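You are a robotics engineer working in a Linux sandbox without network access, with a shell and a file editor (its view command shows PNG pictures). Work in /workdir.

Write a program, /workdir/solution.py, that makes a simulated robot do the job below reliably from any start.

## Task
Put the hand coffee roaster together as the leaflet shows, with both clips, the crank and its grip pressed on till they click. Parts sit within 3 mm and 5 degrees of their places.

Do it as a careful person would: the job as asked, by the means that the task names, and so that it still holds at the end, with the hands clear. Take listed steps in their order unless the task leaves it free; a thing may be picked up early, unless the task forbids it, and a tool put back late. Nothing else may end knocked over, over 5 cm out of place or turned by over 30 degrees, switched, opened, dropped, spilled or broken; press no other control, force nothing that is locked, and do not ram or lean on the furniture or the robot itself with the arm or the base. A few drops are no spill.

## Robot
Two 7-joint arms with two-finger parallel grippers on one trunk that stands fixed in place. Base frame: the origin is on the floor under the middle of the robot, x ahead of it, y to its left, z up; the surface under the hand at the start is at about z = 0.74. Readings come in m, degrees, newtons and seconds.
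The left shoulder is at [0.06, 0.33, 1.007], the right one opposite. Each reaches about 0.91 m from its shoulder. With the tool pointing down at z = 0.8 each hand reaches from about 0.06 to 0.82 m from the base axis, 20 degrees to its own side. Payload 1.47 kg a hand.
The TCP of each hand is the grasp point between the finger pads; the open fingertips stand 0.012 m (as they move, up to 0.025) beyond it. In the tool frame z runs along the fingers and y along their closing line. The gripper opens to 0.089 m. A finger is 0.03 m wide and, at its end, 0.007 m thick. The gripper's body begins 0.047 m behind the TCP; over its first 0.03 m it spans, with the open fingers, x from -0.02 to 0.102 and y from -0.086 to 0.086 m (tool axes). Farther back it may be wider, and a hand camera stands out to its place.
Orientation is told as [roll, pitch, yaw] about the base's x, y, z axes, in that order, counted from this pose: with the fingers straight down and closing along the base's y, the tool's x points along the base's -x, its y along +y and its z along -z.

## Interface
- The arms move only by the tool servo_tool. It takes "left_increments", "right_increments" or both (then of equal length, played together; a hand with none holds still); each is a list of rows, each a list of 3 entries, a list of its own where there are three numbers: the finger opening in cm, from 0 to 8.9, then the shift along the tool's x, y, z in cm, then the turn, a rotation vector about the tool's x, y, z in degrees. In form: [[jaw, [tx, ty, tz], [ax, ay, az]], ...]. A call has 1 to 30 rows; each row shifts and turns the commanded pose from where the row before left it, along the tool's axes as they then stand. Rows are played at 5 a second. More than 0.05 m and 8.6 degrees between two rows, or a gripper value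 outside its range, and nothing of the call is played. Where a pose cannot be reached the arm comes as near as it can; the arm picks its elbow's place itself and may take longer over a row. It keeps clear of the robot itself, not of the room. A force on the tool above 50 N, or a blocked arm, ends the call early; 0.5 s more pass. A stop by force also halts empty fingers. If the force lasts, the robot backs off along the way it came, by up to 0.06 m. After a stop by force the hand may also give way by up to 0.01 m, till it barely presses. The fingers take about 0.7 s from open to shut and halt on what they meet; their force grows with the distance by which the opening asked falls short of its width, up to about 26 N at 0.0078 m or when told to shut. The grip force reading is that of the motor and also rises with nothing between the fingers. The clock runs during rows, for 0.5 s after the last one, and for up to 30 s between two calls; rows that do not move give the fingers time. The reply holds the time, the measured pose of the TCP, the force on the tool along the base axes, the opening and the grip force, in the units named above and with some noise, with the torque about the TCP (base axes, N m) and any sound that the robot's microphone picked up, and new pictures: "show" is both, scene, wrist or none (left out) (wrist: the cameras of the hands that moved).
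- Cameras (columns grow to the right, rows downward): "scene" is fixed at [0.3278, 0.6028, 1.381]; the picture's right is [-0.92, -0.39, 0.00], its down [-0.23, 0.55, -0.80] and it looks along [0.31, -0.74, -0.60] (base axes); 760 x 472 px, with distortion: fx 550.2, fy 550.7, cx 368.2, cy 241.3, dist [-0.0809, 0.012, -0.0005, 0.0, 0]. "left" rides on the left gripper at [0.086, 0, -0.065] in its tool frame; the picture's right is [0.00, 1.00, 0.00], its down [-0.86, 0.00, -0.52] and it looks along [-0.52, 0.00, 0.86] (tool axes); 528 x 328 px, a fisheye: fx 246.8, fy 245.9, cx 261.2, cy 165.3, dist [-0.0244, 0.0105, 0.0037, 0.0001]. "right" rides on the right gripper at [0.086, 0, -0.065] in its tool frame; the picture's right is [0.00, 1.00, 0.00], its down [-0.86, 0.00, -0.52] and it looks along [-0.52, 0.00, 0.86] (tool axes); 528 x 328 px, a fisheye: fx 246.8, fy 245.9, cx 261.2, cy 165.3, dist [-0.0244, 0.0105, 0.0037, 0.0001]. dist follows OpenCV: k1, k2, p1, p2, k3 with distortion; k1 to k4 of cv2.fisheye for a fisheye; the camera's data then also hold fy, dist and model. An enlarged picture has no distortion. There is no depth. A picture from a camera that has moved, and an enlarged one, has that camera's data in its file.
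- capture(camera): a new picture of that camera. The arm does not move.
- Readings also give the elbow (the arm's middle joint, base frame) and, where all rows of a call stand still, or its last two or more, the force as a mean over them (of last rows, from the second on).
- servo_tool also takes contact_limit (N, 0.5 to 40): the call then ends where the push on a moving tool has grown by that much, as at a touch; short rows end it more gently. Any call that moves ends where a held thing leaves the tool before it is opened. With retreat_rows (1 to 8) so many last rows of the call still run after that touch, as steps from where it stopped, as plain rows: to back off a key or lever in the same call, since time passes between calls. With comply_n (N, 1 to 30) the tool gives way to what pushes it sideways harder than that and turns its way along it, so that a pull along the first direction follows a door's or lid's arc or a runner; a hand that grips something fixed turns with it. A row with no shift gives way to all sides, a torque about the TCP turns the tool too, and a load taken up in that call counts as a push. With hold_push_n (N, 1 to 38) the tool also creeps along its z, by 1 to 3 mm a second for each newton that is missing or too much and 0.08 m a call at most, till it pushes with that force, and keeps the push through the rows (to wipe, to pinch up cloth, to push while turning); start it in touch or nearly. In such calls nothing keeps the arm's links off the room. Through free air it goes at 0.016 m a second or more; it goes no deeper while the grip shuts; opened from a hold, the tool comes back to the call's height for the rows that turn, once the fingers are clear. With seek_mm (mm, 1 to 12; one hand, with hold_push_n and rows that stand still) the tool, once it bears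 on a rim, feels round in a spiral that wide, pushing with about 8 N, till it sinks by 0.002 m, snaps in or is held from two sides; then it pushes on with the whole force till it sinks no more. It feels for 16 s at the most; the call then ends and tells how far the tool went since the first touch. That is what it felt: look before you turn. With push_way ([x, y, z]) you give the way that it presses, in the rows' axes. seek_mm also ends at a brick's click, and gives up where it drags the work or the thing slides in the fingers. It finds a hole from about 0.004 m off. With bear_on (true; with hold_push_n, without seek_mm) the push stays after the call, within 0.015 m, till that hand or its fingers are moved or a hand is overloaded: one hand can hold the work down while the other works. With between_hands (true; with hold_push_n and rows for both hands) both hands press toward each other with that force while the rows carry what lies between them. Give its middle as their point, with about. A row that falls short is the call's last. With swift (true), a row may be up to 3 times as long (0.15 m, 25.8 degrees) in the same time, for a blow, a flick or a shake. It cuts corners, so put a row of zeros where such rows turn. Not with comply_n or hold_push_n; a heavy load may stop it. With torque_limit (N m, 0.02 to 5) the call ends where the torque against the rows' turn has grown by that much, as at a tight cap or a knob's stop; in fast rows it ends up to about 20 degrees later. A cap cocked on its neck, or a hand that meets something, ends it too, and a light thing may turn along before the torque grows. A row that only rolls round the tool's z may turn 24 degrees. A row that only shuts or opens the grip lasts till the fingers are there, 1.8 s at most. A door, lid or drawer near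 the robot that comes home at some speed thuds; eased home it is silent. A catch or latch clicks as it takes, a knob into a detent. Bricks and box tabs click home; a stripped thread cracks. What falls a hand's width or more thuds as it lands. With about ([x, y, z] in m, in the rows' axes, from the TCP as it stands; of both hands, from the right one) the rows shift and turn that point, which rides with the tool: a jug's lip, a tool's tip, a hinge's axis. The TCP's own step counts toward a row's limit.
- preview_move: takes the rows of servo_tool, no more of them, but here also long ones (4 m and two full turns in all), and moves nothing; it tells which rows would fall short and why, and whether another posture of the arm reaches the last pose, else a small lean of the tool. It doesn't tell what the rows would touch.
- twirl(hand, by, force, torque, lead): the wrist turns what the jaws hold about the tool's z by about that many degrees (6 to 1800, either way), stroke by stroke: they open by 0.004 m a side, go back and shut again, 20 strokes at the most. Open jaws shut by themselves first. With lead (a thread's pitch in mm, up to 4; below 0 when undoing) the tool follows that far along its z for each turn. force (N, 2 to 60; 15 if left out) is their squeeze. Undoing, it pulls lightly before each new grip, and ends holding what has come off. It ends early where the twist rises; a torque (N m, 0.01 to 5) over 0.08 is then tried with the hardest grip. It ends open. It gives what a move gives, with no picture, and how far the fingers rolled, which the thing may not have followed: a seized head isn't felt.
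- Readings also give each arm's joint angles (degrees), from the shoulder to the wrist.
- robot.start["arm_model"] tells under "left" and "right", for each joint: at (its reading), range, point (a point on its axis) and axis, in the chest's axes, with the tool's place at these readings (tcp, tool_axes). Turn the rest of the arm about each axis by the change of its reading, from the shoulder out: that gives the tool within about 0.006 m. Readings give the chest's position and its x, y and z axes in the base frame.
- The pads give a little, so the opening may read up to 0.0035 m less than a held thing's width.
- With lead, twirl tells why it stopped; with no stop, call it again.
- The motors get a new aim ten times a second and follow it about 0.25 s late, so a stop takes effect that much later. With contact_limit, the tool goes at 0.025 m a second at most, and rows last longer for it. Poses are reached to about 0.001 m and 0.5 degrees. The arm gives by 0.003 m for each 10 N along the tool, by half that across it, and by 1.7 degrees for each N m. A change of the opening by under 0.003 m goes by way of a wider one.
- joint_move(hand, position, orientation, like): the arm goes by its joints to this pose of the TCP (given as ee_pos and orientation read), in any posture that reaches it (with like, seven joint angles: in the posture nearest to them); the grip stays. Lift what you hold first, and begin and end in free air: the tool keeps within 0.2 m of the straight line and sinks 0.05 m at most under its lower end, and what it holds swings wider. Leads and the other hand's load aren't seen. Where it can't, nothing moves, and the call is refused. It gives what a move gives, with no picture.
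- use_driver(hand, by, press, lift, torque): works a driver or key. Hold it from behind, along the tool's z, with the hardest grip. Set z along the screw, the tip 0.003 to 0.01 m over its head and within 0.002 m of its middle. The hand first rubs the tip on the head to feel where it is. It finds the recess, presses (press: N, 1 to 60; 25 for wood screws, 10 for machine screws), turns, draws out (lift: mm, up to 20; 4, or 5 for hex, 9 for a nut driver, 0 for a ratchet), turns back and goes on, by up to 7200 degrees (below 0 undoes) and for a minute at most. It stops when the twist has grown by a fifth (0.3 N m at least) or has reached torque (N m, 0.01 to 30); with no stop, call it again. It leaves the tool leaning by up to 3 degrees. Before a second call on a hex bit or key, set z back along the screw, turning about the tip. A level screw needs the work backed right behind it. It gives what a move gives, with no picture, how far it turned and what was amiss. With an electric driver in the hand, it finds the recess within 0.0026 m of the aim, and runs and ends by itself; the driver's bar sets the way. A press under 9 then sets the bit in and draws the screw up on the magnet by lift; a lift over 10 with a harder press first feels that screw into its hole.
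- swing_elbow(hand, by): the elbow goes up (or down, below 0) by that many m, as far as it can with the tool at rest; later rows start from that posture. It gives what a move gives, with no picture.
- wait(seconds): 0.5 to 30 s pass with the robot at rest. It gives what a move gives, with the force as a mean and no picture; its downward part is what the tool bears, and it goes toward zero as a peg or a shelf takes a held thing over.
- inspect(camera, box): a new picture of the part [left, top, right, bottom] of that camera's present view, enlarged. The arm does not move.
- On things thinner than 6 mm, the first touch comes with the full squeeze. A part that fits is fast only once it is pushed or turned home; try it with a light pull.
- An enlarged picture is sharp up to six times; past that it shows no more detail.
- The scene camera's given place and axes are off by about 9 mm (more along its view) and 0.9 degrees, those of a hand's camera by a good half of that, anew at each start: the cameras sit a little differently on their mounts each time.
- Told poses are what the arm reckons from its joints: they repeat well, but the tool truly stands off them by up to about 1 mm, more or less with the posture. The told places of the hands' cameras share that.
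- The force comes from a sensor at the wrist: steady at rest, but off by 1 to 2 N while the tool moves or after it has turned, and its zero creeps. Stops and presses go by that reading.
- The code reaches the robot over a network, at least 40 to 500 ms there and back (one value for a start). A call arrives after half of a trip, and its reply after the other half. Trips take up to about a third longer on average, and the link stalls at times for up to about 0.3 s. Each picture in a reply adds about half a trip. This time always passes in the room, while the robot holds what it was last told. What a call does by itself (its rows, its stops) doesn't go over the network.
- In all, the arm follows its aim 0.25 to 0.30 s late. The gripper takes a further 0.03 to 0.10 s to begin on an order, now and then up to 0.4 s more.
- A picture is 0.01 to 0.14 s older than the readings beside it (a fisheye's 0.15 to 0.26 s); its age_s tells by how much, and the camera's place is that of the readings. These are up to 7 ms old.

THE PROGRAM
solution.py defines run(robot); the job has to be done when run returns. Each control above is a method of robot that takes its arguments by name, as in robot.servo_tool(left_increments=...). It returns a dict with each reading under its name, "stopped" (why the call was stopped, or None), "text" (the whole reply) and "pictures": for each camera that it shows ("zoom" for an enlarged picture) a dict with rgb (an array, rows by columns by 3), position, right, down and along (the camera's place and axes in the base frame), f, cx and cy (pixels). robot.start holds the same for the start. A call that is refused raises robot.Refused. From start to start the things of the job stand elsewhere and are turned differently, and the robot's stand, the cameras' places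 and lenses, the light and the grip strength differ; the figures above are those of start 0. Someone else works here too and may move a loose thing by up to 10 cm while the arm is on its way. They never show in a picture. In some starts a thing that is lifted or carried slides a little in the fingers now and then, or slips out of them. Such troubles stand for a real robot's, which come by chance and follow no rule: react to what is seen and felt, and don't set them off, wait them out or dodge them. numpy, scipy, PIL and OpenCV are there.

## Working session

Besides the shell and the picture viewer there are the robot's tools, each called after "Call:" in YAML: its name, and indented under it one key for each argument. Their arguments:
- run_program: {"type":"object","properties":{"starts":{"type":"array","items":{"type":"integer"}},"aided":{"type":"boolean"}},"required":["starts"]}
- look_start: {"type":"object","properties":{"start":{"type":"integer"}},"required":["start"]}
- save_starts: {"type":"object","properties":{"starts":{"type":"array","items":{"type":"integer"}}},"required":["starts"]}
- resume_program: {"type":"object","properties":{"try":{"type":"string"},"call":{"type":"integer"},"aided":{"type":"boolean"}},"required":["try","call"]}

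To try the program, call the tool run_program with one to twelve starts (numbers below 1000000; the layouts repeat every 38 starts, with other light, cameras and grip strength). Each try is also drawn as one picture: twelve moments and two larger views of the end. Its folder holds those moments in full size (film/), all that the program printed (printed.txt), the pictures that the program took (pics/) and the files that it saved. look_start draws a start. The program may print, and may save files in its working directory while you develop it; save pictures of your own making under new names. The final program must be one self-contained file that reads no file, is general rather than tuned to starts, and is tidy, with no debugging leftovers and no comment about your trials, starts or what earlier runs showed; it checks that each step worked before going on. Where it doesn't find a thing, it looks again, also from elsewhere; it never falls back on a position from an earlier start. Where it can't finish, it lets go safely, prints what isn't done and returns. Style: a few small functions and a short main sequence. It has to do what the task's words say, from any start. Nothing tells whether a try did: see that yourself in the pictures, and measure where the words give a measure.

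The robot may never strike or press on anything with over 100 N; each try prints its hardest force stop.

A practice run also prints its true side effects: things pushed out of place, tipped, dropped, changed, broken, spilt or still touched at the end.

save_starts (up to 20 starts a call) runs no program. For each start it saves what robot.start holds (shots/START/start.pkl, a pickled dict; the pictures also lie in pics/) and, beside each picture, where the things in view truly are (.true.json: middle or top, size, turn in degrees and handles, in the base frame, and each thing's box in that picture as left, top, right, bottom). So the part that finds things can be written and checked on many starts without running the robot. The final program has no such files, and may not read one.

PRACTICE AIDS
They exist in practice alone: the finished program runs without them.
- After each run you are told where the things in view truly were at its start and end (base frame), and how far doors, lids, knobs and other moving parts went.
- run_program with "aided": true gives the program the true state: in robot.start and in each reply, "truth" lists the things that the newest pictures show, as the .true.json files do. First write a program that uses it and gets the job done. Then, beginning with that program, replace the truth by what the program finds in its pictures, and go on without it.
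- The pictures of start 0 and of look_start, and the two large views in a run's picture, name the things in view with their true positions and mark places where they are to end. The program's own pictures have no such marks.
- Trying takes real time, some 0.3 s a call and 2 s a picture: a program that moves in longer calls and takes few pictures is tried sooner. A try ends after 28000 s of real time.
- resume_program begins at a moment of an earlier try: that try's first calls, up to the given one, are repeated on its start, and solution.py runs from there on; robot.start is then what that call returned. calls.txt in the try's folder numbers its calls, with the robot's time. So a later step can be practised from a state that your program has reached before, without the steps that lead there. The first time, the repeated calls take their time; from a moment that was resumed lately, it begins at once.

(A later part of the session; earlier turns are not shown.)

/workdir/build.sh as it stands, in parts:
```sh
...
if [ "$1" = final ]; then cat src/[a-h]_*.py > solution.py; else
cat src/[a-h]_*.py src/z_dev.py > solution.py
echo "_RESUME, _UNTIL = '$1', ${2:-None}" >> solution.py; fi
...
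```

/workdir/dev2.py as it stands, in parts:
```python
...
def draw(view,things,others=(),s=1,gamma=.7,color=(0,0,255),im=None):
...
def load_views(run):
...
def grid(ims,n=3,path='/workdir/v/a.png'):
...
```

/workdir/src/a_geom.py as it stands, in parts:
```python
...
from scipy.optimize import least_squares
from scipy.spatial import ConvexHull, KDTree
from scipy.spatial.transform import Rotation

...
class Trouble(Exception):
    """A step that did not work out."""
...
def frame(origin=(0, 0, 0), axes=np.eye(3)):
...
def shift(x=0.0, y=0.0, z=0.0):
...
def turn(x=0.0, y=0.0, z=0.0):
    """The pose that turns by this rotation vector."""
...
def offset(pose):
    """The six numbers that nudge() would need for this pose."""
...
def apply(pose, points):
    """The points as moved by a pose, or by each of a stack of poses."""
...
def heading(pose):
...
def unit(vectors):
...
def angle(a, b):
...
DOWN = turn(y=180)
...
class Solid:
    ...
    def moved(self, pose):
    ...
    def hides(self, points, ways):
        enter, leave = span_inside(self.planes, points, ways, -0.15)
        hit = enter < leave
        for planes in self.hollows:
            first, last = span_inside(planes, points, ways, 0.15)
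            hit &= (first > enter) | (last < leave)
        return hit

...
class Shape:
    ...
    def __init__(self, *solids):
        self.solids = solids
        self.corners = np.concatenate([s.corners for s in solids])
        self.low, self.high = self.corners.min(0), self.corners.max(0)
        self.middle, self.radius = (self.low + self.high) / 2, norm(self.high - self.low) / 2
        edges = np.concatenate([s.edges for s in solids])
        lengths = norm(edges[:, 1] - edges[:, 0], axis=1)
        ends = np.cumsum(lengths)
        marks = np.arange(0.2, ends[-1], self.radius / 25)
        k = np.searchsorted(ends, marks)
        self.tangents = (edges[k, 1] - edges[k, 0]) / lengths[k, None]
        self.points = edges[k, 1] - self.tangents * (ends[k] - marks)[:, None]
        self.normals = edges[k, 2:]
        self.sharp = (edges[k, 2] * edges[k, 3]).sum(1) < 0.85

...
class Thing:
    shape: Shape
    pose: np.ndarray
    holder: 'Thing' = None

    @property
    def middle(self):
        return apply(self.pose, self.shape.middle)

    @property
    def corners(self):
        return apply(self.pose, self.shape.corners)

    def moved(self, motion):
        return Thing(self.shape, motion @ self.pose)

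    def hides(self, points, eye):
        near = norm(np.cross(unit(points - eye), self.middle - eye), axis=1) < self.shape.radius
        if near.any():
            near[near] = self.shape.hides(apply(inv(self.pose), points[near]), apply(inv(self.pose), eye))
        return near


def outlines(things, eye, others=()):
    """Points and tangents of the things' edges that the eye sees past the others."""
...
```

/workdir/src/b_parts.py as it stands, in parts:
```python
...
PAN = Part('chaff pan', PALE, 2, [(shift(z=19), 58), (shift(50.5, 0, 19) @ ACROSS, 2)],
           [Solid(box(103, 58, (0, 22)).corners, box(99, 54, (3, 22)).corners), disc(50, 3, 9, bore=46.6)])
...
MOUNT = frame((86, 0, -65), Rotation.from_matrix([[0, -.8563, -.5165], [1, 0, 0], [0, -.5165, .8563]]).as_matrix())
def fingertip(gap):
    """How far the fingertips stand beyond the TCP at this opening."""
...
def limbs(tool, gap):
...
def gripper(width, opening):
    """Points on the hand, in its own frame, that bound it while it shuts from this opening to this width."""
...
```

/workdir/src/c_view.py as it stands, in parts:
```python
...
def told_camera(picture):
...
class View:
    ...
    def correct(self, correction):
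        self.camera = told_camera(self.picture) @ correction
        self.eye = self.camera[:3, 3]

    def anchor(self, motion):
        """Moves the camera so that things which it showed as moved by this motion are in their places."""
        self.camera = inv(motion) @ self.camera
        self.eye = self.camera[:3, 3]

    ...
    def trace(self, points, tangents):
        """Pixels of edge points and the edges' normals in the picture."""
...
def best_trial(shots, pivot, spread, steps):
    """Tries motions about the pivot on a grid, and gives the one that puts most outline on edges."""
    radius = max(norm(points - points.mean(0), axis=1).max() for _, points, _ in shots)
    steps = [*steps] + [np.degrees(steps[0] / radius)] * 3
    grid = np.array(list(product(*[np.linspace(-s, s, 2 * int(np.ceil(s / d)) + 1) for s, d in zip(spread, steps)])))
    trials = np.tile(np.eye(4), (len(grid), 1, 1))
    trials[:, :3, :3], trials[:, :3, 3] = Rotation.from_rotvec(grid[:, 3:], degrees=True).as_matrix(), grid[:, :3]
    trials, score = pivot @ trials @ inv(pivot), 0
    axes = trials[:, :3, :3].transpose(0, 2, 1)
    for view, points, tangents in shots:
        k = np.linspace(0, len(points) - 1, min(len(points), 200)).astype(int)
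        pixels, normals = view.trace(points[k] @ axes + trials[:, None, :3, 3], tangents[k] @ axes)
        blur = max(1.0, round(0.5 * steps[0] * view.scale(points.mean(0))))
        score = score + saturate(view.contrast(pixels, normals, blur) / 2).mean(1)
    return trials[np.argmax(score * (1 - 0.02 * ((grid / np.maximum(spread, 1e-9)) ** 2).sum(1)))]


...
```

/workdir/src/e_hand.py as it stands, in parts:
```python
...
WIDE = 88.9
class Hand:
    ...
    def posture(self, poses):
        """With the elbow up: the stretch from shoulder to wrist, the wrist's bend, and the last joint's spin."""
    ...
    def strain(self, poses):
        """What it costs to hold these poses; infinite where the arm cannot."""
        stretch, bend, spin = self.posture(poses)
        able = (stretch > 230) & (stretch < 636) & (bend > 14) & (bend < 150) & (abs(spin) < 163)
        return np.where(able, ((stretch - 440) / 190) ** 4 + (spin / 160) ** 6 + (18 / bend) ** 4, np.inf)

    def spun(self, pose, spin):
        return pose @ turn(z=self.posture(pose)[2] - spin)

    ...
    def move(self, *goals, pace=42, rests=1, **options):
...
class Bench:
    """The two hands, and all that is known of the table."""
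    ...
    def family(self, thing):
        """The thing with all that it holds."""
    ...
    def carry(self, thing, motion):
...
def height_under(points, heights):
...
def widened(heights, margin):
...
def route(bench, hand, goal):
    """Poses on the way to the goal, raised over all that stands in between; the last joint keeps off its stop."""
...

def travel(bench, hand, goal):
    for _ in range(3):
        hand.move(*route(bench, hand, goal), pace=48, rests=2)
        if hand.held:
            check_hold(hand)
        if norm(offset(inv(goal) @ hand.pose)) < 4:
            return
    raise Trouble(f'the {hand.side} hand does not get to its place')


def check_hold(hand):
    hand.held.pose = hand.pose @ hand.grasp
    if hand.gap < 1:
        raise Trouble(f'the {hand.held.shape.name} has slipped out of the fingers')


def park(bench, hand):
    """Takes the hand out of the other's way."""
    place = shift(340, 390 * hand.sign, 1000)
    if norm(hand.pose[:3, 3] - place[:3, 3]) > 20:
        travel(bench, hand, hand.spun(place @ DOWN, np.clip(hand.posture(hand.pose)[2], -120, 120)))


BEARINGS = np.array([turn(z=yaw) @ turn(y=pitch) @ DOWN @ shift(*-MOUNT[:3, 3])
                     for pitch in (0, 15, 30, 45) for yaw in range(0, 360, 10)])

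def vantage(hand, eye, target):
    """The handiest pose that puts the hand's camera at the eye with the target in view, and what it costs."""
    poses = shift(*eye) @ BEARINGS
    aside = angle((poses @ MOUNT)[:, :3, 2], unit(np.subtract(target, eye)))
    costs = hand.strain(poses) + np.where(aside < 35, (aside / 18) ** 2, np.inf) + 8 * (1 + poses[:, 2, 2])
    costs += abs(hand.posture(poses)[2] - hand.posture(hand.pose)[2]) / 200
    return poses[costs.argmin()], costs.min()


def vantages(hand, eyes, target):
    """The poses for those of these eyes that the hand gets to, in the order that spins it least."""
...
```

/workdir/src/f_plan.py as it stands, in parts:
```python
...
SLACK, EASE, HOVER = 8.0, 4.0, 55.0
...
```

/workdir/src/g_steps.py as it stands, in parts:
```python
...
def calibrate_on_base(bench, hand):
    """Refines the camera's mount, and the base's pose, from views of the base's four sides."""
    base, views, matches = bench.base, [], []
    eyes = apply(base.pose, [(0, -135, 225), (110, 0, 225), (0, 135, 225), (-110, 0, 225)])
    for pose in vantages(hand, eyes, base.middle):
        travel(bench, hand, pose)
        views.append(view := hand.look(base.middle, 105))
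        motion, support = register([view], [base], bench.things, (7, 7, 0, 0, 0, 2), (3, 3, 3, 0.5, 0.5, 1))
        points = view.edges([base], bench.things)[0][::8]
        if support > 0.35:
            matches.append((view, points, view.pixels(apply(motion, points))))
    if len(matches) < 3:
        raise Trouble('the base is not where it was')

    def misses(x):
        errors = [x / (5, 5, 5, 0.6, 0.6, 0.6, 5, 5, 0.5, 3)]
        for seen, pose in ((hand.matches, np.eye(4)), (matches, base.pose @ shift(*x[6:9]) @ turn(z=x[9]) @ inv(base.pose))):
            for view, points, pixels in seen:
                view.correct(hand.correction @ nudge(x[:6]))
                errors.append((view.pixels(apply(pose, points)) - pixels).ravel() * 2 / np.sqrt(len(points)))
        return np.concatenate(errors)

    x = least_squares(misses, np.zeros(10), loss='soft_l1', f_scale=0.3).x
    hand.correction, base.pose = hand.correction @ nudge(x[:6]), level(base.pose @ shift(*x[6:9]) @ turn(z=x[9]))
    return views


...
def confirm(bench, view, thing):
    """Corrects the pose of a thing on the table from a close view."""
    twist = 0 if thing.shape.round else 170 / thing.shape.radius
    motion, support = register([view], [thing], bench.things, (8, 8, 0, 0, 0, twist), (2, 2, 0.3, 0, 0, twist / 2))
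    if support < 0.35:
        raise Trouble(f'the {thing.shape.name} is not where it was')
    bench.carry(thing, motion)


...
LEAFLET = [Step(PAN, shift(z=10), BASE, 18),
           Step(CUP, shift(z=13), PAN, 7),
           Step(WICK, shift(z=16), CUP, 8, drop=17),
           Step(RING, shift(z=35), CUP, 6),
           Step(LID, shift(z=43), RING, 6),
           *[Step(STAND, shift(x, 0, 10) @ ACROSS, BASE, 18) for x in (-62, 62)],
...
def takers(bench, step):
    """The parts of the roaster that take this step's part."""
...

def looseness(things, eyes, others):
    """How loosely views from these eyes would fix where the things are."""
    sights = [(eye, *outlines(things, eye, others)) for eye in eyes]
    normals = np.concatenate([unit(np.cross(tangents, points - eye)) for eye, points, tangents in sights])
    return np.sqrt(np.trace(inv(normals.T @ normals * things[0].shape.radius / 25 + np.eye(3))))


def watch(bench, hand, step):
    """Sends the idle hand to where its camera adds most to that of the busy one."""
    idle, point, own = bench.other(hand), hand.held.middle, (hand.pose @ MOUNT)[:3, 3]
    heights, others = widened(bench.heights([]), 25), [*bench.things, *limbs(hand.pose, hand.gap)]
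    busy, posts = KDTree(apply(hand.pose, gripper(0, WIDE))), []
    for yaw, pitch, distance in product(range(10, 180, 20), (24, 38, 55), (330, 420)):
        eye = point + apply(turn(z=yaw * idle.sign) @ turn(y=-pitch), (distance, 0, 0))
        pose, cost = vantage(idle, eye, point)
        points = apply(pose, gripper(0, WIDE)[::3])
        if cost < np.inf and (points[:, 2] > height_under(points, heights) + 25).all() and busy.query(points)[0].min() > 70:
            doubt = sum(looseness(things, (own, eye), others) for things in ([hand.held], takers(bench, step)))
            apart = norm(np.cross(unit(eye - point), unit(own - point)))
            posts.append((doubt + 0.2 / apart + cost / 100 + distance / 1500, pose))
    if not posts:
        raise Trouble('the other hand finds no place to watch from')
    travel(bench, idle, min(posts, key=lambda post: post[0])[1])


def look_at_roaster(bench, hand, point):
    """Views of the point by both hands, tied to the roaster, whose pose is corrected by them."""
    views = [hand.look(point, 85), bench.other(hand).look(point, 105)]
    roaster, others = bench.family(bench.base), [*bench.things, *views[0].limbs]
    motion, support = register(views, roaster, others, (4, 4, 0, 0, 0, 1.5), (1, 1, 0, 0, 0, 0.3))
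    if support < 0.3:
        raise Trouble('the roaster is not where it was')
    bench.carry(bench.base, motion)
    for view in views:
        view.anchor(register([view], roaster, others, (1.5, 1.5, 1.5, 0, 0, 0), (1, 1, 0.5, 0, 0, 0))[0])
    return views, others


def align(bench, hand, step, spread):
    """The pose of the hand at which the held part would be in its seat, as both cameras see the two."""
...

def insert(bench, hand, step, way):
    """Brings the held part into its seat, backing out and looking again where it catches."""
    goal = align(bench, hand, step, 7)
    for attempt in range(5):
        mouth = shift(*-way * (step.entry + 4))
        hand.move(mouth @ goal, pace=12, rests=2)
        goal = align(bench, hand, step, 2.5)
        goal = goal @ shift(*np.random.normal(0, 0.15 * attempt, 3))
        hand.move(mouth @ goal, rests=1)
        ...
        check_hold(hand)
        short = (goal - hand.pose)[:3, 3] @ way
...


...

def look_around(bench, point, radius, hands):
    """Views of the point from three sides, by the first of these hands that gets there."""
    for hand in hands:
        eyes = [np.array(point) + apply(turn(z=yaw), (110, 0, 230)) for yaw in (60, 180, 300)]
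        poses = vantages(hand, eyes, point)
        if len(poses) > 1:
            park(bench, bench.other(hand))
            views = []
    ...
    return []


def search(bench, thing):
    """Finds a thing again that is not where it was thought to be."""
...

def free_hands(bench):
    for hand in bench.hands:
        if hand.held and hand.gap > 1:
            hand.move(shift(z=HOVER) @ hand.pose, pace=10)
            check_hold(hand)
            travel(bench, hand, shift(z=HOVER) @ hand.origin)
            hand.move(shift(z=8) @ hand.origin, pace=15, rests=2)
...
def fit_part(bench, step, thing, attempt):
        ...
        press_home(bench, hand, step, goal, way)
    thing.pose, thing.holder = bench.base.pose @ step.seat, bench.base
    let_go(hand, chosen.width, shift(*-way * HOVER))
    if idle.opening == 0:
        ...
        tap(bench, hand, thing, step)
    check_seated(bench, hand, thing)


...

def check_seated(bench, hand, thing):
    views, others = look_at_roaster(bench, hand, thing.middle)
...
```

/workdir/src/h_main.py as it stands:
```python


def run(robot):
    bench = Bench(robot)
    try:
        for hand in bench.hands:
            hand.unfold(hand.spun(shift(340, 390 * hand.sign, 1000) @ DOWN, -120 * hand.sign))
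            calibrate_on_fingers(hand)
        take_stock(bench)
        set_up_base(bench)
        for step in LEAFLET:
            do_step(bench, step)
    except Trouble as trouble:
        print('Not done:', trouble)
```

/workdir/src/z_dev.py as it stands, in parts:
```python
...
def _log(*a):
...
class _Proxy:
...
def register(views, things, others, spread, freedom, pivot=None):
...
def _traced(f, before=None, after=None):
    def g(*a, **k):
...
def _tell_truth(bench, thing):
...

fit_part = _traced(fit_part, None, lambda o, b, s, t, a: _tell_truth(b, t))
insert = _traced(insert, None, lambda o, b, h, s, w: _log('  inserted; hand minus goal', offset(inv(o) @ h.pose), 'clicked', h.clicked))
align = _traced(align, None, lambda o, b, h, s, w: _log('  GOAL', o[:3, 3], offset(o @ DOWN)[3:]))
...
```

```bash
cd /workdir; cat > t25.py <<'E'
from dev2 import *
import re
class R: start={}
H={'l':Hand(R,'left'),'r':Hand(R,'right')}
def skel(h,p):
    S=np.array((60,330*h.sign,1007.));ax=p[:3,2];F=p[:3,3]-247*ax
    return np.r_[np.linspace(p[:3,3]-90*ax,F,5),np.linspace(F,(F+S)/2+(0,0,200),8)]
rows=[]
for r in sorted(glob.glob('runs/010*'))+sorted(glob.glob('runs/009*')):
    P={};last={}
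    for l in open(r+'/log.txt'):
        m=re.search(r'servo (\w) .* p \[(.*?)\] \[(.*?)\] F.* q \[(.*?)\](.*)',l)
        if m:
            P[m[1]]=frame(np.array(m[2].split(),float),Rotation.from_euler('xyz',np.array(m[3].split(),float),degrees=True).as_matrix())@DOWN
            q=np.array(m[4].split(),float)
            if len(P)==2:
                a,b=skel(H['l'],P['l']),skel(H['r'],P['r']);d=norm(a[:,None]-b,axis=2).min()
                rows.append((d,'other arm' in m[5],abs(q[2]-last.get(m[1],q)[2]),r[5:],l[1:4]))
            last[m[1]]=q
D=np.array([r[:3] for r in rows],float)
for lo in range(80,400,20):
    k=(D[:,0]>=lo)&(D[:,0]<lo+20);print(lo,k.sum(),'meet',D[k,1].sum(),'swing',(D[k,2]>50).sum())
print([(round(r[0]),r[3],r[4]) for r in rows if r[1] and r[0]>200][:12])
E
python3 t25.py; grep -h "out of reach" runs/010*/log.txt | sed -e 's/.*approached as far as the arm can//' -e 's/row [0-9]*//g' -e 's/short by.*//' | sort | uniq -c | sort -rn | head -8
```

```text
80 7 meet 3.0 swing 0
100 11 meet 0.0 swing 0
120 60 meet 14.0 swing 1
140 186 meet 0.0 swing 0
160 153 meet 0.0 swing 0
180 120 meet 0.0 swing 0
200 380 meet 0.0 swing 5
220 161 meet 0.0 swing 0
240 99 meet 0.0 swing 0
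260 63 meet 0.0 swing 1
280 88 meet 0.0 swing 0
300 65 meet 0.0 swing 0
320 82 meet 0.0 swing 0
340 97 meet 0.0 swing 0
360 147 meet 0.0 swing 0
380 114 meet 0.0 swing 0
[]
     22 :  (: the arm would meet the other arm; 
      1 :  (: joint 1 at its end (1 is at the shoulder); 
```

```bash
cd /workdir && python3 - <<'E'
def sub(f,a,b,c=1):
    s=open(f).read();assert a in s,(f,a);open(f,'w').write(s.replace(a,b,c))
sub('src/a_geom.py',"        hit = enter < leave\n","        hit = enter < np.minimum(leave, 1)\n")
f='src/e_hand.py'
sub(f,"    def spun(self",'''    def bones(self, pose):
        """Points along the middle of the hand and the forearm."""
        flange = apply(pose, (0, 0, -247))
        elbow = (flange + (60, 330 * self.sign, 1007)) / 2 + (0, 0, 200)
        return np.r_[np.linspace(apply(pose, (0, 0, -90)), flange, 5), np.linspace(flange, elbow, 8)]

    def spun(self''')
sub(f,"& (abs(spin) < 163)\n","& (abs(spin) < 163)\n        able &= poses[..., 1, 3] * self.sign > -180\n")
sub(f,"shift(340, 390 * hand.sign, 1000)","shift(310, 420 * hand.sign, 1000)")
sub('src/h_main.py',"shift(340, 390 * hand.sign, 1000)","shift(310, 420 * hand.sign, 1000)")
s=open(f).read()
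i,j=s.index("def travel("),s.index("def check_hold(")
s=s[:i]+'''def travel(bench, hand, goal):
    hand.move(*route(bench, hand, goal), pace=48, rests=2)
    if hand.held:
        check_hold(hand)
    if norm(offset(inv(goal) @ hand.pose)) > 4 and not hand.reply['stopped']:
        hand.move(goal, rests=2)
    if norm(offset(inv(goal) @ hand.pose)) > 4:
        raise Trouble(f'the {hand.side} hand does not get to its place')


'''+s[j:]
i=s.index("def vantage(")
s=s[:i]+'''def vantages(bench, hand, eyes, target):
    """For those of these eyes that the hand's camera can get to: the handiest pose with the target in view, and its cost."""
    other, heights, found = bench.other(hand), widened(bench.heights([]), 25), []
    for eye in eyes:
        poses = shift(*eye) @ BEARINGS
        aside = angle((poses @ MOUNT)[:, :3, 2], unit(np.subtract(target, eye)))
        costs = hand.strain(poses) + np.where(aside < 35, (aside / 18) ** 2, np.inf) + 8 * (1 + poses[:, 2, 2])
        costs += abs(hand.posture(poses)[2] - hand.posture(hand.pose)[2]) / 200
        pose = poses[costs.argmin()]
        points = apply(pose, gripper(0, WIDE)[::3])
        if (costs.min() < np.inf and (points[:, 2] > height_under(points, heights) + 25).all()
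                and cdist(hand.bones(pose), other.bones(other.pose)).min() > 210):
            found.append((pose, costs.min()))
    return found


def tour(bench, hand, eyes, target, radius):
    """Views of the target from those of these eyes that the hand gets to."""
    park(bench, bench.other(hand))
    poses, views = [pose for pose, _ in vantages(bench, hand, eyes, target)], []
    for pose in sorted(poses, key=lambda pose: hand.posture(pose)[2], reverse=bool(hand.posture(hand.pose)[2] > 0)):
        travel(bench, hand, pose)
        views.append(hand.look(target, radius))
    return views
'''
open(f,'w').write(s)
sub('src/a_geom.py',"import ConvexHull, KDTree","import ConvexHull\nfrom scipy.spatial.distance import cdist")
f='src/g_steps.py'
sub(f,"    base, views, matches = bench.base, [], []\n","    base, matches = bench.base, []\n")
sub(f,'''    for pose in vantages(hand, eyes, base.middle):
        travel(bench, hand, pose)
        views.append(view := hand.look(base.middle, 105))
''','''    for view in (views := tour(bench, hand, eyes, base.middle, 105)):
''')
s=open(f).read()
i,j=s.index("def watch("),s.index("def look_at_roaster(")
s=s[:i]+'''def watch(bench, hand, step):
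    """Sends the idle hand to where its camera adds most to that of the busy one."""
    idle, point, own = bench.other(hand), hand.held.middle, (hand.pose @ MOUNT)[:3, 3]
    others = [*bench.things, *limbs(hand.pose, hand.gap)]

    def cost(post):
        eye = (post[0] @ MOUNT)[:3, 3]
        doubt = sum(looseness(things, (own, eye), others) for things in ([hand.held], takers(bench, step)))
        return doubt + 0.2 / norm(np.cross(unit(eye - point), unit(own - point))) + post[1] / 100 + norm(eye - point) / 1500

    eyes = [point + apply(turn(z=yaw * idle.sign) @ turn(y=-pitch), (distance, 0, 0))
            for yaw, pitch, distance in product(range(30, 151, 15), (24, 38, 55), (330, 420))]
    posts = vantages(bench, idle, eyes, point)
    if not posts:
        raise Trouble('the other hand finds no place to watch from')
    travel(bench, idle, min(posts, key=cost)[0])


'''+s[j:]
i,j=s.index("def look_around("),s.index("def search(")
s=s[:i]+'''def look_around(bench, point, radius, hands):
    """Views of the point from three sides, by the nearer hand."""
    middle = np.array([min(point[0], 680), point[1], point[2]])
    return tour(bench, hands[0], [middle + apply(turn(z=yaw), (110, 0, 260)) for yaw in (60, 180, 300)], point, radius)


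'''+s[j:]
open(f,'w').write(s)
sub(f,'''def free_hands(bench):
    for hand in bench.hands:
        if hand.held and hand.gap > 1:
            hand.move(shift(z=HOVER) @ hand.pose, pace=10)
''','''def free_hands(bench):
    for hand in sorted(bench.hands, key=lambda hand: hand.held is not None):
        if hand.held and hand.gap > 1:
            park(bench, bench.other(hand))
            hand.move(shift(z=HOVER) @ hand.pose, pace=10)
''')
sub(f,"    if support < 0.35:\n        raise Trouble(f'the {thing.shape.name} is not where it was')","    if support < 0.24:\n        raise Trouble(f'the {thing.shape.name} is not where it was')")
E
cat > t26.py <<'E'
# offline align on the logged pairs of run 010
from dev2 import *
import sys
class H:
    def __init__(s,v): s.v=v;s.pose=v.tool;s.gap=v.gap;s.held=v.held;s.grasp=v.grasp
    def look(s,*a): return s.v
import dev2
reg=dev2.register;log=[]
def reg2(views,things,*a,**k):
    m,s=reg(views,things,*a,**k);piv=shift(*things[0].middle);log.append((views,things,m,s,offset(inv(piv)@m@piv)));return m,s
dev2.register=reg2
def pairs(run):
    V=load_views(run)
    for a,b in zip(V,V[1:]):
        if a.who==b.who=='look_at_roaster' and a.held and not b.held and b.n==a.n+1: yield a,b
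def redo(a,b,base=None):
    bench=Bench(type('R',(),{'start':{}}));bench.things=a.things;bench.base=a.things[0];bench.hands=[H(a),H(b)]
    if base is not None: bench.carry(bench.base,base@inv(bench.base.pose))
    st=min([s for s in LEAFLET if s.part is a.held.shape],key=lambda s:norm((bench.base.pose@s.seat)[:3,3]-a.held.middle))
    log.clear();g=align(bench,bench.hands[0],st,7);return g,bench
if __name__=='__main__':
  for run in sys.argv[1:]:
    base=None;last=None
    for a,b in pairs(run):
        if last==a.held.shape.name and cnt>=3: continue
        cnt=cnt+1 if last==a.held.shape.name else 1;last=a.held.shape.name
        t=time.process_time()
        try: g,bench=redo(a,b,base);base=bench.base.pose
        except Trouble as e: print(a.n,e);continue
        print(a.n,a.side[0],a.held.shape.name[:8].ljust(8),'base',base[:2,3].round(1),'%.1f'%heading(base),'anch',log[1][4][:3].round(1),log[2][4][:3].round(1),'tak',log[3][4][:2].round(1),'goal',g[:3,3].round(1),offset(g@DOWN@turn(z=-heading(g@DOWN)))[3:5].round(1),' '.join('%.2f'%l[3] for l in log))
E
export OMP_NUM_THREADS=1 OPENBLAS_NUM_THREADS=1; python3 t26.py 010_start18 010_start15
```

```text
58 l chaff pa base [605.3  42.1] -88.3 anch [0. 0. 0.] [-0.3 -0.1  0.2] tak [-0.1 -0. ] goal [604.5  41.5 788.3] [0.2 0.1] 0.57 0.00 0.58 0.58 0.59
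61 l chaff pa base [605.4  42.1] -88.6 anch [0. 0. 0.] [-0.1 -0.   0.1] tak [-0.2 -0. ] goal [603.6  41.5 788.8] [ 0.6 -0.2] 0.51 0.00 0.52 0.51 0.53
79 l burner c base [605.1  42.3] -88.2 anch [0. 0. 0.] [ 0.2  0.  -0.1] tak [-0.9 -1.4] goal [601.5  40.9 789.7] [0.  0.3] 0.55 0.00 0.55 0.53 0.74
82 l burner c base [605.4  42.2] -88.4 anch [0. 0. 0.] [0.  0.1 0. ] tak [-1.4 -1.4] goal [599.5  40.6 790.8] [-0.   0.7] 0.56 0.00 0.56 0.53 0.76
100 l wick     base [605.1  41.7] -88.5 anch [0. 0. 0.] [ 0.4  0.  -0.4] tak [ 0.  -0.2] goal [602.   41.4 811.2] [-0.  -0.3] 0.58 0.00 0.59 0.78 0.79
103 l wick     base [605.2  41.9] -88.2 anch [0. 0. 0.] [ 0.   0.1 -0. ] tak [-0.2 -0.3] goal [601.1  41.4 812.2] [-0.1 -0.3] 0.57 0.00 0.57 0.74 0.79
121 r flame ri base [603.9  41.6] -88.0 anch [ 0.5  0.2 -0.8] [0.1 0.6 1.1] tak [-0.3 -0.6] goal [603.8  41.5 806.6] [-0.7 -1. ] 0.48 0.48 0.52 0.53 0.57
124 r flame ri base [604.   41.7] -88.0 anch [ 0.8  0.7 -0.6] [ 0.  -0.1  0.5] tak [-0.5 -1. ] goal [604.2  41.4 806.2] [0. 0.] 0.47 0.47 0.53 0.60 0.51
129 r flame ri base [604.4  41.8] -88.6 anch [ 0.4  0.7 -0.2] [-0.3  0.2  0.7] tak [-0.4 -1.6] goal [604.5  40.8 806.3] [0.2 0.2] 0.45 0.49 0.51 0.62 0.48
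163 r snuffer  base [605.6  41.1] -89.2 anch [-0.9  0.8  0.6] [ 0.9 -1.3  0.7] tak [-0.2 -0.8] goal [606.5  38.1 817.1] [2.4 1.5] 0.38 0.41 0.47 0.52 0.42
166 r snuffer  base [604.7  41.8] -88.3 anch [0.1 0.9 0.5] [ 0.2 -1.8  1.6] tak [-0.2 -0.7] goal [604.7  39.4 818.1] [0.1 0.1] 0.39 0.45 0.50 0.46 0.42
171 r snuffer  base [605.3  41.7] -88.4 anch [-0.3  1.   0.3] [ 1.4 -0.9  0.3] tak [ 0.5 -1.2] goal [606.   40.6 817.8] [-0.9 -0.4] 0.40 0.49 0.45 0.54 0.51
191 l stand    base [605.4  41.8] -88.4 anch [0. 0. 0.] [-0.1 -0.2  0.2] tak [-0.2  0.2] goal [603.1 114.6 863.7] [-11.   -0.3] 0.56 0.00 0.55 0.77 0.90
194 l stand    base [605.5  41.9] -88.5 anch [0. 0. 0.] [ 0.   0.1 -0.1] tak [-0.2  0.1] goal [603.2 116.5 864. ] [-13.   -0.4] 0.54 0.00 0.54 0.76 0.84
199 l stand    base [605.5  41.9] -88.5 anch [0. 0. 0.] [ 0.   0.  -0.1] tak [-0.2  0.1] goal [603.2 112.5 865.2] [-6.8 -0.5] 0.53 0.00 0.53 0.76 0.75
69 r chaff pa base [439.3 -30.9] -99.6 anch [0. 0. 0.] [ 0. -0. -0.] tak [ 0. -0.] goal [438.7 -31.2 787.2] [-0.2 -0.1] 0.64 0.00 0.64 0.64 0.46
72 r chaff pa base [439.3 -30.9] -99.6 anch [0. 0. 0.] [ 0.3 -0.1 -0.2] tak [-0.1  0. ] goal [438.4 -31.1 787.2] [-0.8  0.3] 0.65 0.00 0.64 0.64 0.46
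91 l burner c base [439.2 -30.9] -99.4 anch [-0.   0.1 -0.3] [-0.5 -0.2  0.4] tak [-0.3  0.7] goal [439.  -30.3 787.7] [ 0.  -0.3] 0.50 0.52 0.49 0.48 0.68
94 l burner c base [439.3 -31. ] -99.6 anch [-0.2  0.2 -0.5] [-0.5 -0.1  0.4] tak [-0.8  0.8] goal [438.5 -30.2 787.4] [ 0.  -0.3] 0.50 0.52 0.52 0.51 0.72
99 l burner c base [439.2 -31.3] -99.6 anch [-0.1  0.  -0.2] [-0.3 -0.   0.2] tak [-1.2  0.1] goal [438.  -31.3 787.5] [0.1 0.3] 0.55 0.56 0.56 0.53 0.74
117 r wick     base [435.6 -31.1] -99.3 anch [0. 0. 0.] [0.4 0.  0.3] tak [-0.4 -0.7] goal [434.3 -30.6 805.5] [-1.4 -1. ] 0.52 0.00 0.54 0.81 0.62
120 r wick     base [439.3 -31.5] -99.3 anch [0. 0. 0.] [ 0.  -0.  -0.1] tak [-3.4 -0.3] goal [435.2 -30.3 805.8] [-1.6 -1. ] 0.52 0.00 0.52 0.72 0.67
138 r flame ri base [439.6 -31.1] -99.4 anch [0. 0. 0.] [0.7 0.8 0.8] tak [-2.8 -1.4] goal [436.7 -32.  806.9] [-0.3 -0.3] 0.47 0.00 0.47 0.82 0.63
141 r flame ri base [439.5 -31.1] -99.3 anch [0. 0. 0.] [0.5 0.5 0.5] tak [-2.6 -1.2] goal [436.4 -31.4 806.3] [-1.4 -1.6] 0.48 0.00 0.49 0.69 0.50
159 l snuffer  base [438.6 -31.1] -99.4 anch [-0.9 -0.4  0.7] [ 0.3 -0.2  0.1] tak [-0.3 -0.5] goal [437.9 -31.9 819.1] [-1.3  1.9] 0.49 0.44 0.55 0.61 0.49
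162 l snuffer  base [439.1 -31.1] -99.7 anch [-1.3  0.2  1.4] [ 0.2 -0.1 -0.2] tak [-0.2 -0.5] goal [437.9 -31.8 819. ] [-1.6  2.2] 0.49 0.46 0.54 0.64 0.46
167 l snuffer  base [439.2 -31.1] -99.5 anch [ 0.2 -0.   0.7] [-0.6 -0.1  0.9] tak [0.3 0.1] goal [440.9 -30.5 819. ] [-2.8  4. ] 0.50 0.54 0.49 0.60 0.42
186 l stand    base [439.9 -30.6] -99.3 anch [ 1.3 -1.2  0.5] [0.3 0.2 0.6] tak [-1.5  0.6] goal [449.6  30.  863.9] [-0.6  0. ] 0.46 0.53 0.61 0.58 0.63
189 l stand    base [440.  -30.6] -99.3 anch [ 1.4 -1.2 -0.2] [ 0.4 -0.   0.8] tak [-1.5  0.6] goal [449.7  29.2 864.5] [-0.4 -0.1] 0.45 0.48 0.60 0.52 0.73
194 l stand    base [440.  -30.5] -99.3 anch [ 1.4 -1.4  0.9] [0.3 0.1 0.8] tak [-1.6  0.7] goal [449.6  29.3 865.2] [-0.7 -0. ] 0.46 0.51 0.60 0.55 0.71
326 l wind shi base [439.1 -31.4] -99.5 anch [ 1.2 -0.3  0.5] [-0.2  0.4  0.8] tak [-0.1  0.2] goal [475.4 -29.3 813.1] [-9.   1.6] 0.46 0.51 0.63 0.64 0.51
329 l wind shi base [439.6 -31.3] -99.7 anch [ 0.3 -0.2  0.7] [0.3 0.1 0.1] tak [-0.2  0.2] goal [474.6 -36.4 812.9] [-9.8  1.7] 0.51 0.47 0.61 0.60 0.75
334 l wind shi base [440.  -31.2] -99.7 anch [ 0.1 -0.5  1. ] [-0.1  0.1  0.1] tak [-0.2  0.4] goal [475.3 -36.9 812.5] [-9.   1.5] 0.50 0.48 0.61 0.60 0.64
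```

```bash
cd /workdir && sed -i 's/^PALM = .*/PALM = Shape(box(46, 110, (-150, -47)))/' src/b_parts.py && export OMP_NUM_THREADS=1 OPENBLAS_NUM_THREADS=1; python3 t26.py 010_start18 010_start15 | cut -c1-175 | awk 'NR%3!=0' ; cat > t27.py <<'E'
from t26 import *
ims=[]
for arg in sys.argv[1:]:
    run,ns=arg.split(':');ns=[int(n) for n in ns.split(',')]
    for a,b in pairs(run):
        if a.n in ns:
            g,bench=redo(a,b);held=a.held;held.pose=a.tool@bench.hands[0].grasp
            for v in (a,b):
                oth=[*bench.things,*a.limbs];im=draw(v,bench.family(bench.base),oth,color=(0,255,0),gamma=.6);ims.append(draw(v,[held],oth,im=im))
grid(ims,4 if len(ims)>6 else 2)
E
python3 t27.py 010_start15:186,159
```

```text
58 l chaff pa base [605.3  42.3] -88.2 anch [-0.6  0.  -0.5] [ 0.  -0.1 -0. ] tak [-0.2 -0. ] goal [604.7  42.1 787.9] [0.5 0.2] 0.55 0.52 0.57 0.56 0.51
61 l chaff pa base [605.3  42.7] -88.0 anch [-0.   0.4  0.9] [ 0.3 -0.2 -0.2] tak [-0.1 -0. ] goal [605.1  42.4 788.4] [0.4 0. ] 0.51 0.58 0.52 0.55 0.51
82 l burner c base [604.7  42.4] -88.4 anch [0.  0.1 0.5] [ 0.7 -0.1  0. ] tak [-1.4 -0.1] goal [602.3  42.4 788.3] [-0.  -0.1] 0.54 0.61 0.56 0.54 0.72
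100 l wick     base [604.8  41.9] -88.4 anch [-0.1  0.2  0.2] [ 0.7 -0.2 -0.4] tak [-1.3 -0.5] goal [603.6  41.7 809.6] [ 0.  -0.7] 0.56 0.56 0.59 0.67 0.66
121 r flame ri base [604.   41.7] -88.1 anch [ 0.4  0.2 -0.8] [0.  0.5 1.1] tak [-0.3 -0.6] goal [603.8  41.5 806.6] [-0.7 -0.9] 0.48 0.48 0.52 0.52 0.57
124 r flame ri base [604.   41.7] -88.1 anch [0.4 0.6 0.2] [-0.   0.3  0.8] tak [-0.5 -0.8] goal [604.2  41.2 806.1] [-0.7 -0.8] 0.47 0.46 0.54 0.60 0.45
163 r snuffer  base [605.3  41.1] -88.8 anch [-0.4  1.1  0.5] [ 0.6 -1.4  1.1] tak [-0.2 -0.6] goal [605.8  39.8 817. ] [-0.9 -0.5] 0.39 0.43 0.51 0.45 0.38
166 r snuffer  base [605.   41.3] -88.1 anch [-0.2  1.4  0.2] [ 0.3 -1.4  1.3] tak [-0.2 -0.5] goal [604.3  40.5 817.9] [-2.7 -1.7] 0.38 0.46 0.50 0.45 0.41
191 l stand    base [605.4  41.7] -88.4 anch [ 1.7 -0.7  1.8] [-0.   0.2 -0. ] tak [-1.9  0.1] goal [602.1 115.  862.4] [-11.3   0. ] 0.50 0.54 0.56 0.56 0.39
194 l stand    base [605.5  41.9] -88.4 anch [ 1.6 -0.6  2. ] [-0.1 -0.1  0.2] tak [-1.7  0. ] goal [602.3 112.3 865.7] [-7.6 -0.1] 0.50 0.51 0.54 0.52 0.40
69 r chaff pa base [439.4 -30.9] -99.8 anch [0.1 0.  0.1] [-0. -0. -0.] tak [-0.  0.] goal [439.3 -31.  787.2] [-0.5 -0.1] 0.63 0.61 0.64 0.63 0.45
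72 r chaff pa base [439.3 -31. ] -99.8 anch [ 0.2 -0.   0.2] [ 0.   0.  -0.1] tak [-0.  0.] goal [439.3 -31.1 787.3] [-0.8  0.1] 0.61 0.57 0.65 0.62 0.46
94 l burner c base [439.3 -31. ] -99.6 anch [-0.8  0.3 -0.4] [-0.3 -0.1  0.2] tak [-1.2  0.9] goal [437.6 -30.  787.7] [ 0.  -0.3] 0.51 0.52 0.51 0.52 0.72
99 l burner c base [439.2 -31.3] -99.6 anch [-0.1 -0.  -0.1] [-0.2 -0.   0.2] tak [-1.2  0.1] goal [438.  -31.3 787.5] [0.1 0.4] 0.55 0.56 0.56 0.53 0.75
120 r wick     base [439.1 -31.1] -100.1 anch [ 0.1  0.2 -0.4] [ 0.2 -0.3  0.1] tak [-1.  -0.5] goal [438.  -31.  806.2] [-0.3 -0.1] 0.50 0.54 0.51 0.52 0.73
138 r flame ri base [439.2 -31. ] -100.0 anch [ 0.1 -0.  -0.1] [0.8 0.6 0.7] tak [-1.6 -0.3] goal [437.5 -30.9 807.2] [-0.6 -0.5] 0.49 0.53 0.46 0.71 0.63
159 l snuffer  base [439.1 -31.2] -99.6 anch [-1.1  0.1  0.4] [ 0.3 -0.1 -0.3] tak [-0.7 -0.8] goal [437.6 -32.1 819.1] [-0.2  0.4] 0.49 0.48 0.55 0.59 0.48
162 l snuffer  base [439.1 -31.1] -99.7 anch [-1.3  0.2  1.4] [-0.2 -0.2  0.1] tak [-0.2 -0.5] goal [438.  -31.8 819. ] [-1.5  2.2] 0.49 0.46 0.54 0.64 0.46
186 l stand    base [440.  -30.6] -99.2 anch [ 1.2 -1.2  0.6] [ 0.5 -0.   0.9] tak [-1.6  0.5] goal [449.5  29.7 864.4] [-0.6  0. ] 0.47 0.53 0.61 0.57 0.68
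189 l stand    base [440.  -30.7] -99.2 anch [ 1.4 -1.2  1. ] [0.3 0.1 0.8] tak [-1.7  0.7] goal [449.6  29.4 865.1] [-0.5 -0. ] 0.45 0.49 0.60 0.53 0.70
326 l wind shi base [439.2 -31.4] -99.7 anch [ 1.  -0.3  0.5] [-0.3  0.4  0.6] tak [-0.1  0.2] goal [475.5 -29.3 813.1] [-9.   1.7] 0.46 0.51 0.61 0.63 0.51
329 l wind shi base [439.6 -31.2] -99.6 anch [ 0.1 -0.4  0.7] [0.3 0.  0.1] tak [-0.1  0.2] goal [474.6 -36.3 812.8] [-9.8  1.7] 0.51 0.49 0.61 0.60 0.74
```

View /workdir/v/a.png

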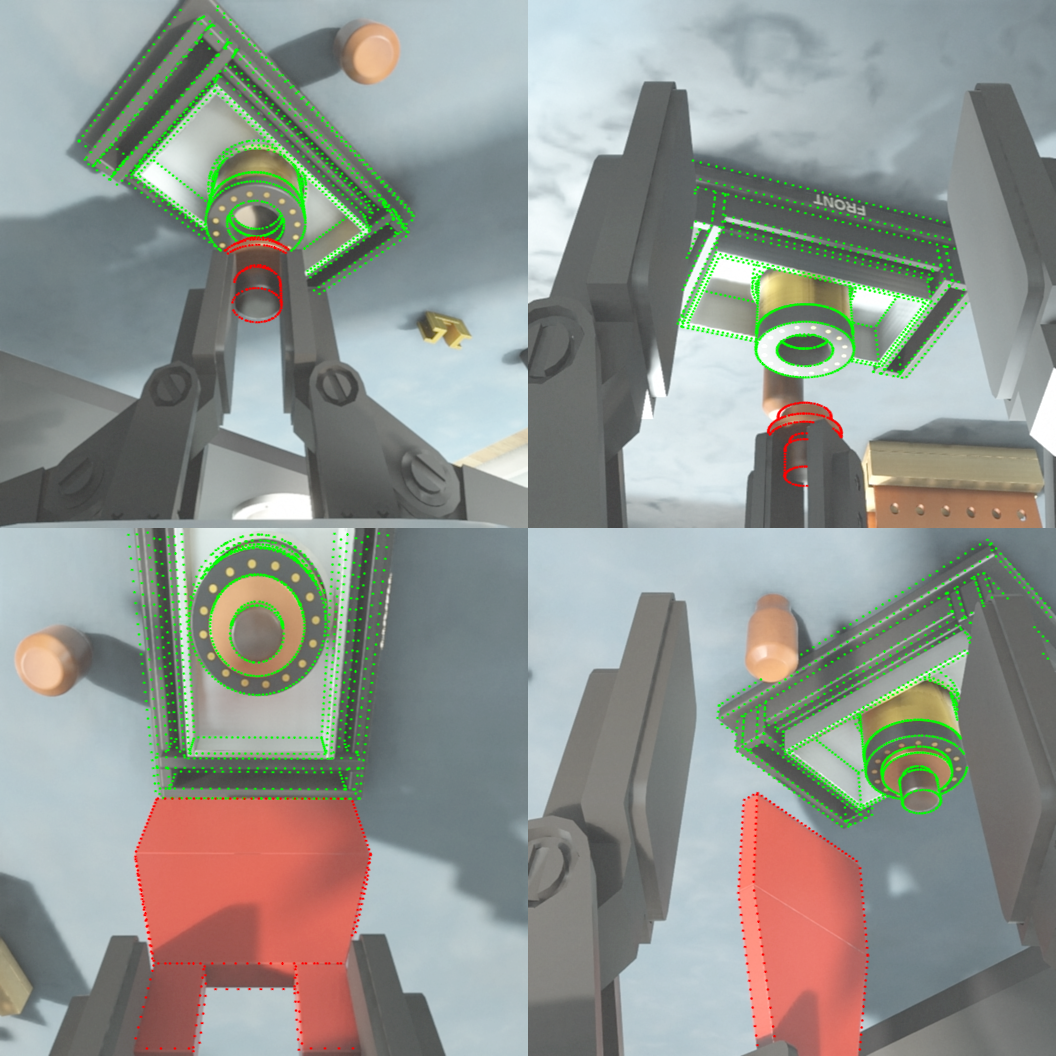

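```bash
cd /workdir && python3 - <<'E'
def sub(f,a,b,c=1):
    s=open(f).read();assert a in s,(f,a);open(f,'w').write(s.replace(a,b,c))
sub('src/a_geom.py',"self.radius / 25)","self.spacing)")
sub('src/a_geom.py',"        edges = np.concatenate([s.edges for s in solids])\n","        self.spacing, edges = np.sqrt(self.radius) / 5, np.concatenate([s.edges for s in solids])\n")
f='src/c_view.py'
sub(f,"    return trials[np.argmax(score * (1 - 0.02 * ((grid / np.maximum(spread, 1e-9)) ** 2).sum(1)))]",
"    return trials[np.argmax(score * (1 + 0.08 / (1 + ((3 * grid / np.maximum(spread, 1e-9)) ** 2).sum(1))))]")
f='src/g_steps.py'
s=open(f).read()
i,j=s.index("def looseness("),s.index("def watch(")
s=s[:i]+'''def looseness(things, point, eyes, others):
    """How loosely views from these eyes would fix where this point of the things is."""
    rows = []
    for eye in eyes:
        points, tangents = outlines(things, eye, others)
        normals = unit(np.cross(tangents, points - eye))
        rows += list(np.c_[normals, np.cross(points - point, normals) / 60])
    rows = np.reshape(rows, (-1, 6))
    return np.sqrt(np.trace(inv(rows.T @ rows * things[0].shape.spacing + np.eye(6))[:3, :3]))


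'''+s[j:]
i,j=s.index("def look_at_roaster("),s.index("def insert(")
s=s[:i]+'''def look_at_roaster(bench, hand, step, point):
    """Views of the point by both hands, tied to the parts that take this step's part; corrects the roaster's pose."""
    views = [hand.look(point, 85), bench.other(hand).look(point, 105)]
    roaster, others = bench.family(bench.base), [*bench.things, *views[0].limbs]
    motion, support = register(views, roaster, others, (4, 4, 0, 0, 0, 1.5), (1, 1, 0, 0, 0, 0.3))
    if support < 0.3:
        raise Trouble('the roaster is not where it was')
    bench.carry(bench.base, motion)
    for view, things in product(views, (roaster, takers(bench, step))):
        view.anchor(register([view], things, others, (1.5, 1.5, 0, 0, 0, 0), (0.7, 0.7, 0.3, 0, 0, 0))[0])
    return views, others


def align(bench, hand, step, spread):
    """The pose of the hand at which the held part would be in its seat, as both cameras see the two."""
    check_hold(hand)
    thing = hand.held
    views, others = look_at_roaster(bench, hand, step, (thing.middle + (bench.base.pose @ step.seat)[:3, 3]) / 2)
    motion, support = register(views, [thing.moved(views[0].drift)], others, np.multiply((1, 0, 1, 0, 1.5, 0), spread),
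                               (1, 1, 1, 0.4, 1, 0.4), pivot=hand.pose @ shift(z=fingertip(hand.gap) - 6))
    if support < 0.3:
        raise Trouble(f'the {step.part.name} is not in the fingers as it was')
    hand.grasp = inv(views[0].drift @ hand.pose) @ motion @ views[0].drift @ thing.pose
    goals = inv(views[0].drift) @ seat_of(bench, step) @ shift(z=step.drop) @ step.part.symmetries @ inv(hand.grasp)
    return max(goals, key=lambda goal: np.trace(goal[:3, :3].T @ hand.pose[:3, :3]))


'''+s[j:]
s=s.replace("looseness(things, (own, eye), others) for","looseness(things, tip, (own, eye), others) for things, tip in ends)\n#").replace("\n# things in ([hand.held], takers(bench, step)))","")
s=s.replace("    others = [*bench.things, *limbs(hand.pose, hand.gap)]\n","    others = [*bench.things, *limbs(hand.pose, hand.gap)]\n    ends = ([hand.held], hand.held.pose[:3, 3]), (takers(bench, step), seat_of(bench, step)[:3, 3])\n")
s=s.replace("    travel(bench, idle, min(posts, key=cost)[0])","    idle.opening = WIDE\n    travel(bench, idle, min(posts, key=cost)[0])")
s=s.replace("def looseness(",'''def seat_of(bench, step):
    """The seat's pose, given where the parts that take this one have come to stand."""
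    return shift(*np.mean([bench.base.pose[:3, :3] @ thing.astray for thing in takers(bench, step)], axis=0)) @ bench.base.pose @ step.seat


def looseness(''')
s=s.replace("    thing.pose, thing.holder = bench.base.pose @ step.seat, bench.base\n","    thing.pose = seat_of(bench, step)\n")
s=s.replace("    check_seated(bench, hand, thing)\n","    check_seated(bench, hand, step, thing)\n")
i=s.index("def check_seated(")
s=s[:i]+'''def check_seated(bench, hand, step, thing):
    views, others = look_at_roaster(bench, hand, step, thing.middle)
    thing.pose = seat_of(bench, step)
    motion, support = register(views, [thing], others, (2, 2, 3, 0, 0, 0), (1, 1, 1, 0.5, 0.5, 0.5))
    thing.pose = shift(*(apply(motion, thing.middle) - thing.middle) * (1, 1, 0)) @ thing.pose
    thing.holder, thing.astray = bench.base, (inv(bench.base.pose) @ thing.pose - step.seat)[:3, 3]
'''
open(f,'w').write(s)
sub('src/a_geom.py',"    holder: 'Thing' = None\n","    holder: 'Thing' = None\n    astray: tuple = (0, 0, 0)\n")
sub('src/c_view.py',"        self.camera = inv(motion) @ self.camera\n","        self.camera, self.drift = inv(motion) @ self.camera, inv(motion) @ self.drift\n")
sub('src/c_view.py',"        self.camera = told_camera(self.picture) @ correction\n","        self.camera, self.drift = told_camera(self.picture) @ correction, np.eye(4)\n")
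sub('src/z_dev.py',"_tell_truth(b, t))","_tell_truth(b, t))\ncheck_seated = _traced(check_seated, None, lambda o, b, h, s, t: _log('  astray', t.astray))")
E
sed -n '/^def watch/,/^def look_at/p' src/g_steps.py | head -12; cat > t28.py <<'E'
from t26 import *
rows={}
for run in sys.argv[1:]:
    base=None;key=None
    for a,b in pairs(run):
        k=(a.held.shape.name,a.side)
        if k!=key or a.n>n+7: cnt=0;G=[];grasp=a.grasp
        key,n=k,a.n;cnt+=1
        if cnt>2: continue
        a.grasp=grasp
        try: g,bench=redo(a,b,base);base=bench.base.pose
        except Trouble as e: print(run,a.n,e);continue
        G.append(g@bench.hands[0].grasp@inv(bench.hands[0].grasp));P=g@(bench.hands[0].grasp if len(G)==1 else g0)
        if len(G)==1: g0=bench.hands[0].grasp;P0=P;grasp=g0
        else: rows.setdefault(k[0],[]).append((np.r_[offset(inv(P0)@P)[:5],log[-1][3]],run[-2:],a.n))
for k,v in rows.items():
    x=np.array([r[0] for r in v]);print(k.ljust(12),len(x),'rms',np.sqrt((x[:,:5]**2).mean(0)).round(2),'minsup %.2f'%x[:,5].min(),[(r[1],r[2],r[0].round(1)[:5].tolist()) for r in v if norm(r[0][:2])>1][:4])
E
export OMP_NUM_THREADS=1 OPENBLAS_NUM_THREADS=1; time (python3 t28.py 010_start{18,15,3,4} > o1.txt & python3 t28.py 010_start{7,9,16,8} > o2.txt; wait); cat o1.txt o2.txt
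```

```text
def watch(bench, hand, step):
    """Sends the idle hand to where its camera adds most to that of the busy one."""
    idle, point, own = bench.other(hand), hand.held.middle, (hand.pose @ MOUNT)[:3, 3]
    others = [*bench.things, *limbs(hand.pose, hand.gap)]
    ends = ([hand.held], hand.held.pose[:3, 3]), (takers(bench, step), seat_of(bench, step)[:3, 3])

    def cost(post):
        eye = (post[0] @ MOUNT)[:3, 3]
        doubt = sum(looseness(things, tip, (own, eye), others) for things, tip in ends)
        return doubt + 0.2 / norm(np.cross(unit(eye - point), unit(own - point))) + post[1] / 100 + norm(eye - point) / 1500

    eyes = [point + apply(turn(z=yaw * idle.sign) @ turn(y=-pitch), (distance, 0, 0))
chaff pan    4 rms [0.89 0.38 0.35 0.21 0.6 ] minsup 0.42 [('18', 61, [1.7, -0.2, 0.6, -0.3, -0.9])]
burner cup   4 rms [0.38 0.27 0.91 0.2  0.12] minsup 0.63 []
wick         4 rms [0.31 0.61 0.59 0.24 0.1 ] minsup 0.63 [('15', 120, [-0.4, -1.2, -1.1, -0.1, 0.1])]
flame ring   4 rms [0.26 0.24 0.29 0.47 0.52] minsup 0.48 []
snuffer lid  4 rms [0.45 0.43 0.06 0.07 0.09] minsup 0.46 [('t4', 166, [-0.8, 0.8, 0.0, 0.1, 0.0])]
stand        12 rms [0.28 0.84 0.73 0.51 0.16] minsup 0.68 [('15', 308, [0.3, -1.5, 1.1, -0.7, 0.1]), ('t3', 228, [-0.2, -1.6, 0.1, -0.8, 0.1]), ('t4', 188, [-0.2, 1.0, 0.2, 0.8, 0.2])]
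wind shield  2 rms [0.42 1.44 1.56 0.23 0.52] minsup 0.61 [('15', 379, [-0.4, 2.0, -1.7, -0.3, 0.4])]
chaff pan    5 rms [0.1  0.63 0.28 0.1  0.53] minsup 0.42 [('t9', 61, [-0.0, -1.0, 0.0, -0.0, 0.1])]
burner cup   4 rms [0.48 0.57 0.44 0.81 0.35] minsup 0.57 [('t8', 92, [-0.3, 1.0, 0.6, 1.6, 0.5])]
wick         4 rms [0.15 0.18 0.21 0.08 0.16] minsup 0.65 []
flame ring   5 rms [0.56 0.63 0.91 0.24 0.58] minsup 0.46 [('t8', 135, [-1.1, 1.4, 2.0, 0.3, 0.5])]
snuffer lid  5 rms [0.63 0.39 0.49 0.08 0.18] minsup 0.52 [('t9', 221, [-1.4, 0.3, -0.6, -0.0, 0.0])]
stand        11 rms [0.26 0.51 0.57 0.37 0.16] minsup 0.57 [('t7', 303, [-0.1, 1.3, 0.7, 0.4, 0.1])]
real	0m59.727s
user	1m49.670s
sys	0m6.077s
```

```bash
cd /workdir && export OMP_NUM_THREADS=1 OPENBLAS_NUM_THREADS=1; cat > t29.py <<'E'
from t26 import *
ims=[]
for run in ('010_start10','010_start17'):
    v=[v for v in load_views(run) if v.who=='pick_up' and abs(v.n-59)<2][0];t=[t for t in v.things if t.shape is PAN][0]
    m,s=register([v],[t],v.things,(8,8,0,0,0,3),(2,2,.3,0,0,1));ims.append(draw(v,[t.moved(m)],gamma=1.3))
for a,b in pairs('010_start18'):
    if a.n==61:
        g,bench=redo(a,b);held=a.held;held.pose=a.drift@a.tool@bench.hands[0].grasp
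        for v in (a,b): ims.append(draw(v,[held],[*bench.things,*a.limbs],gamma=1))
grid(ims,2)
E
python3 t29.py
```

```text
(no output)
```

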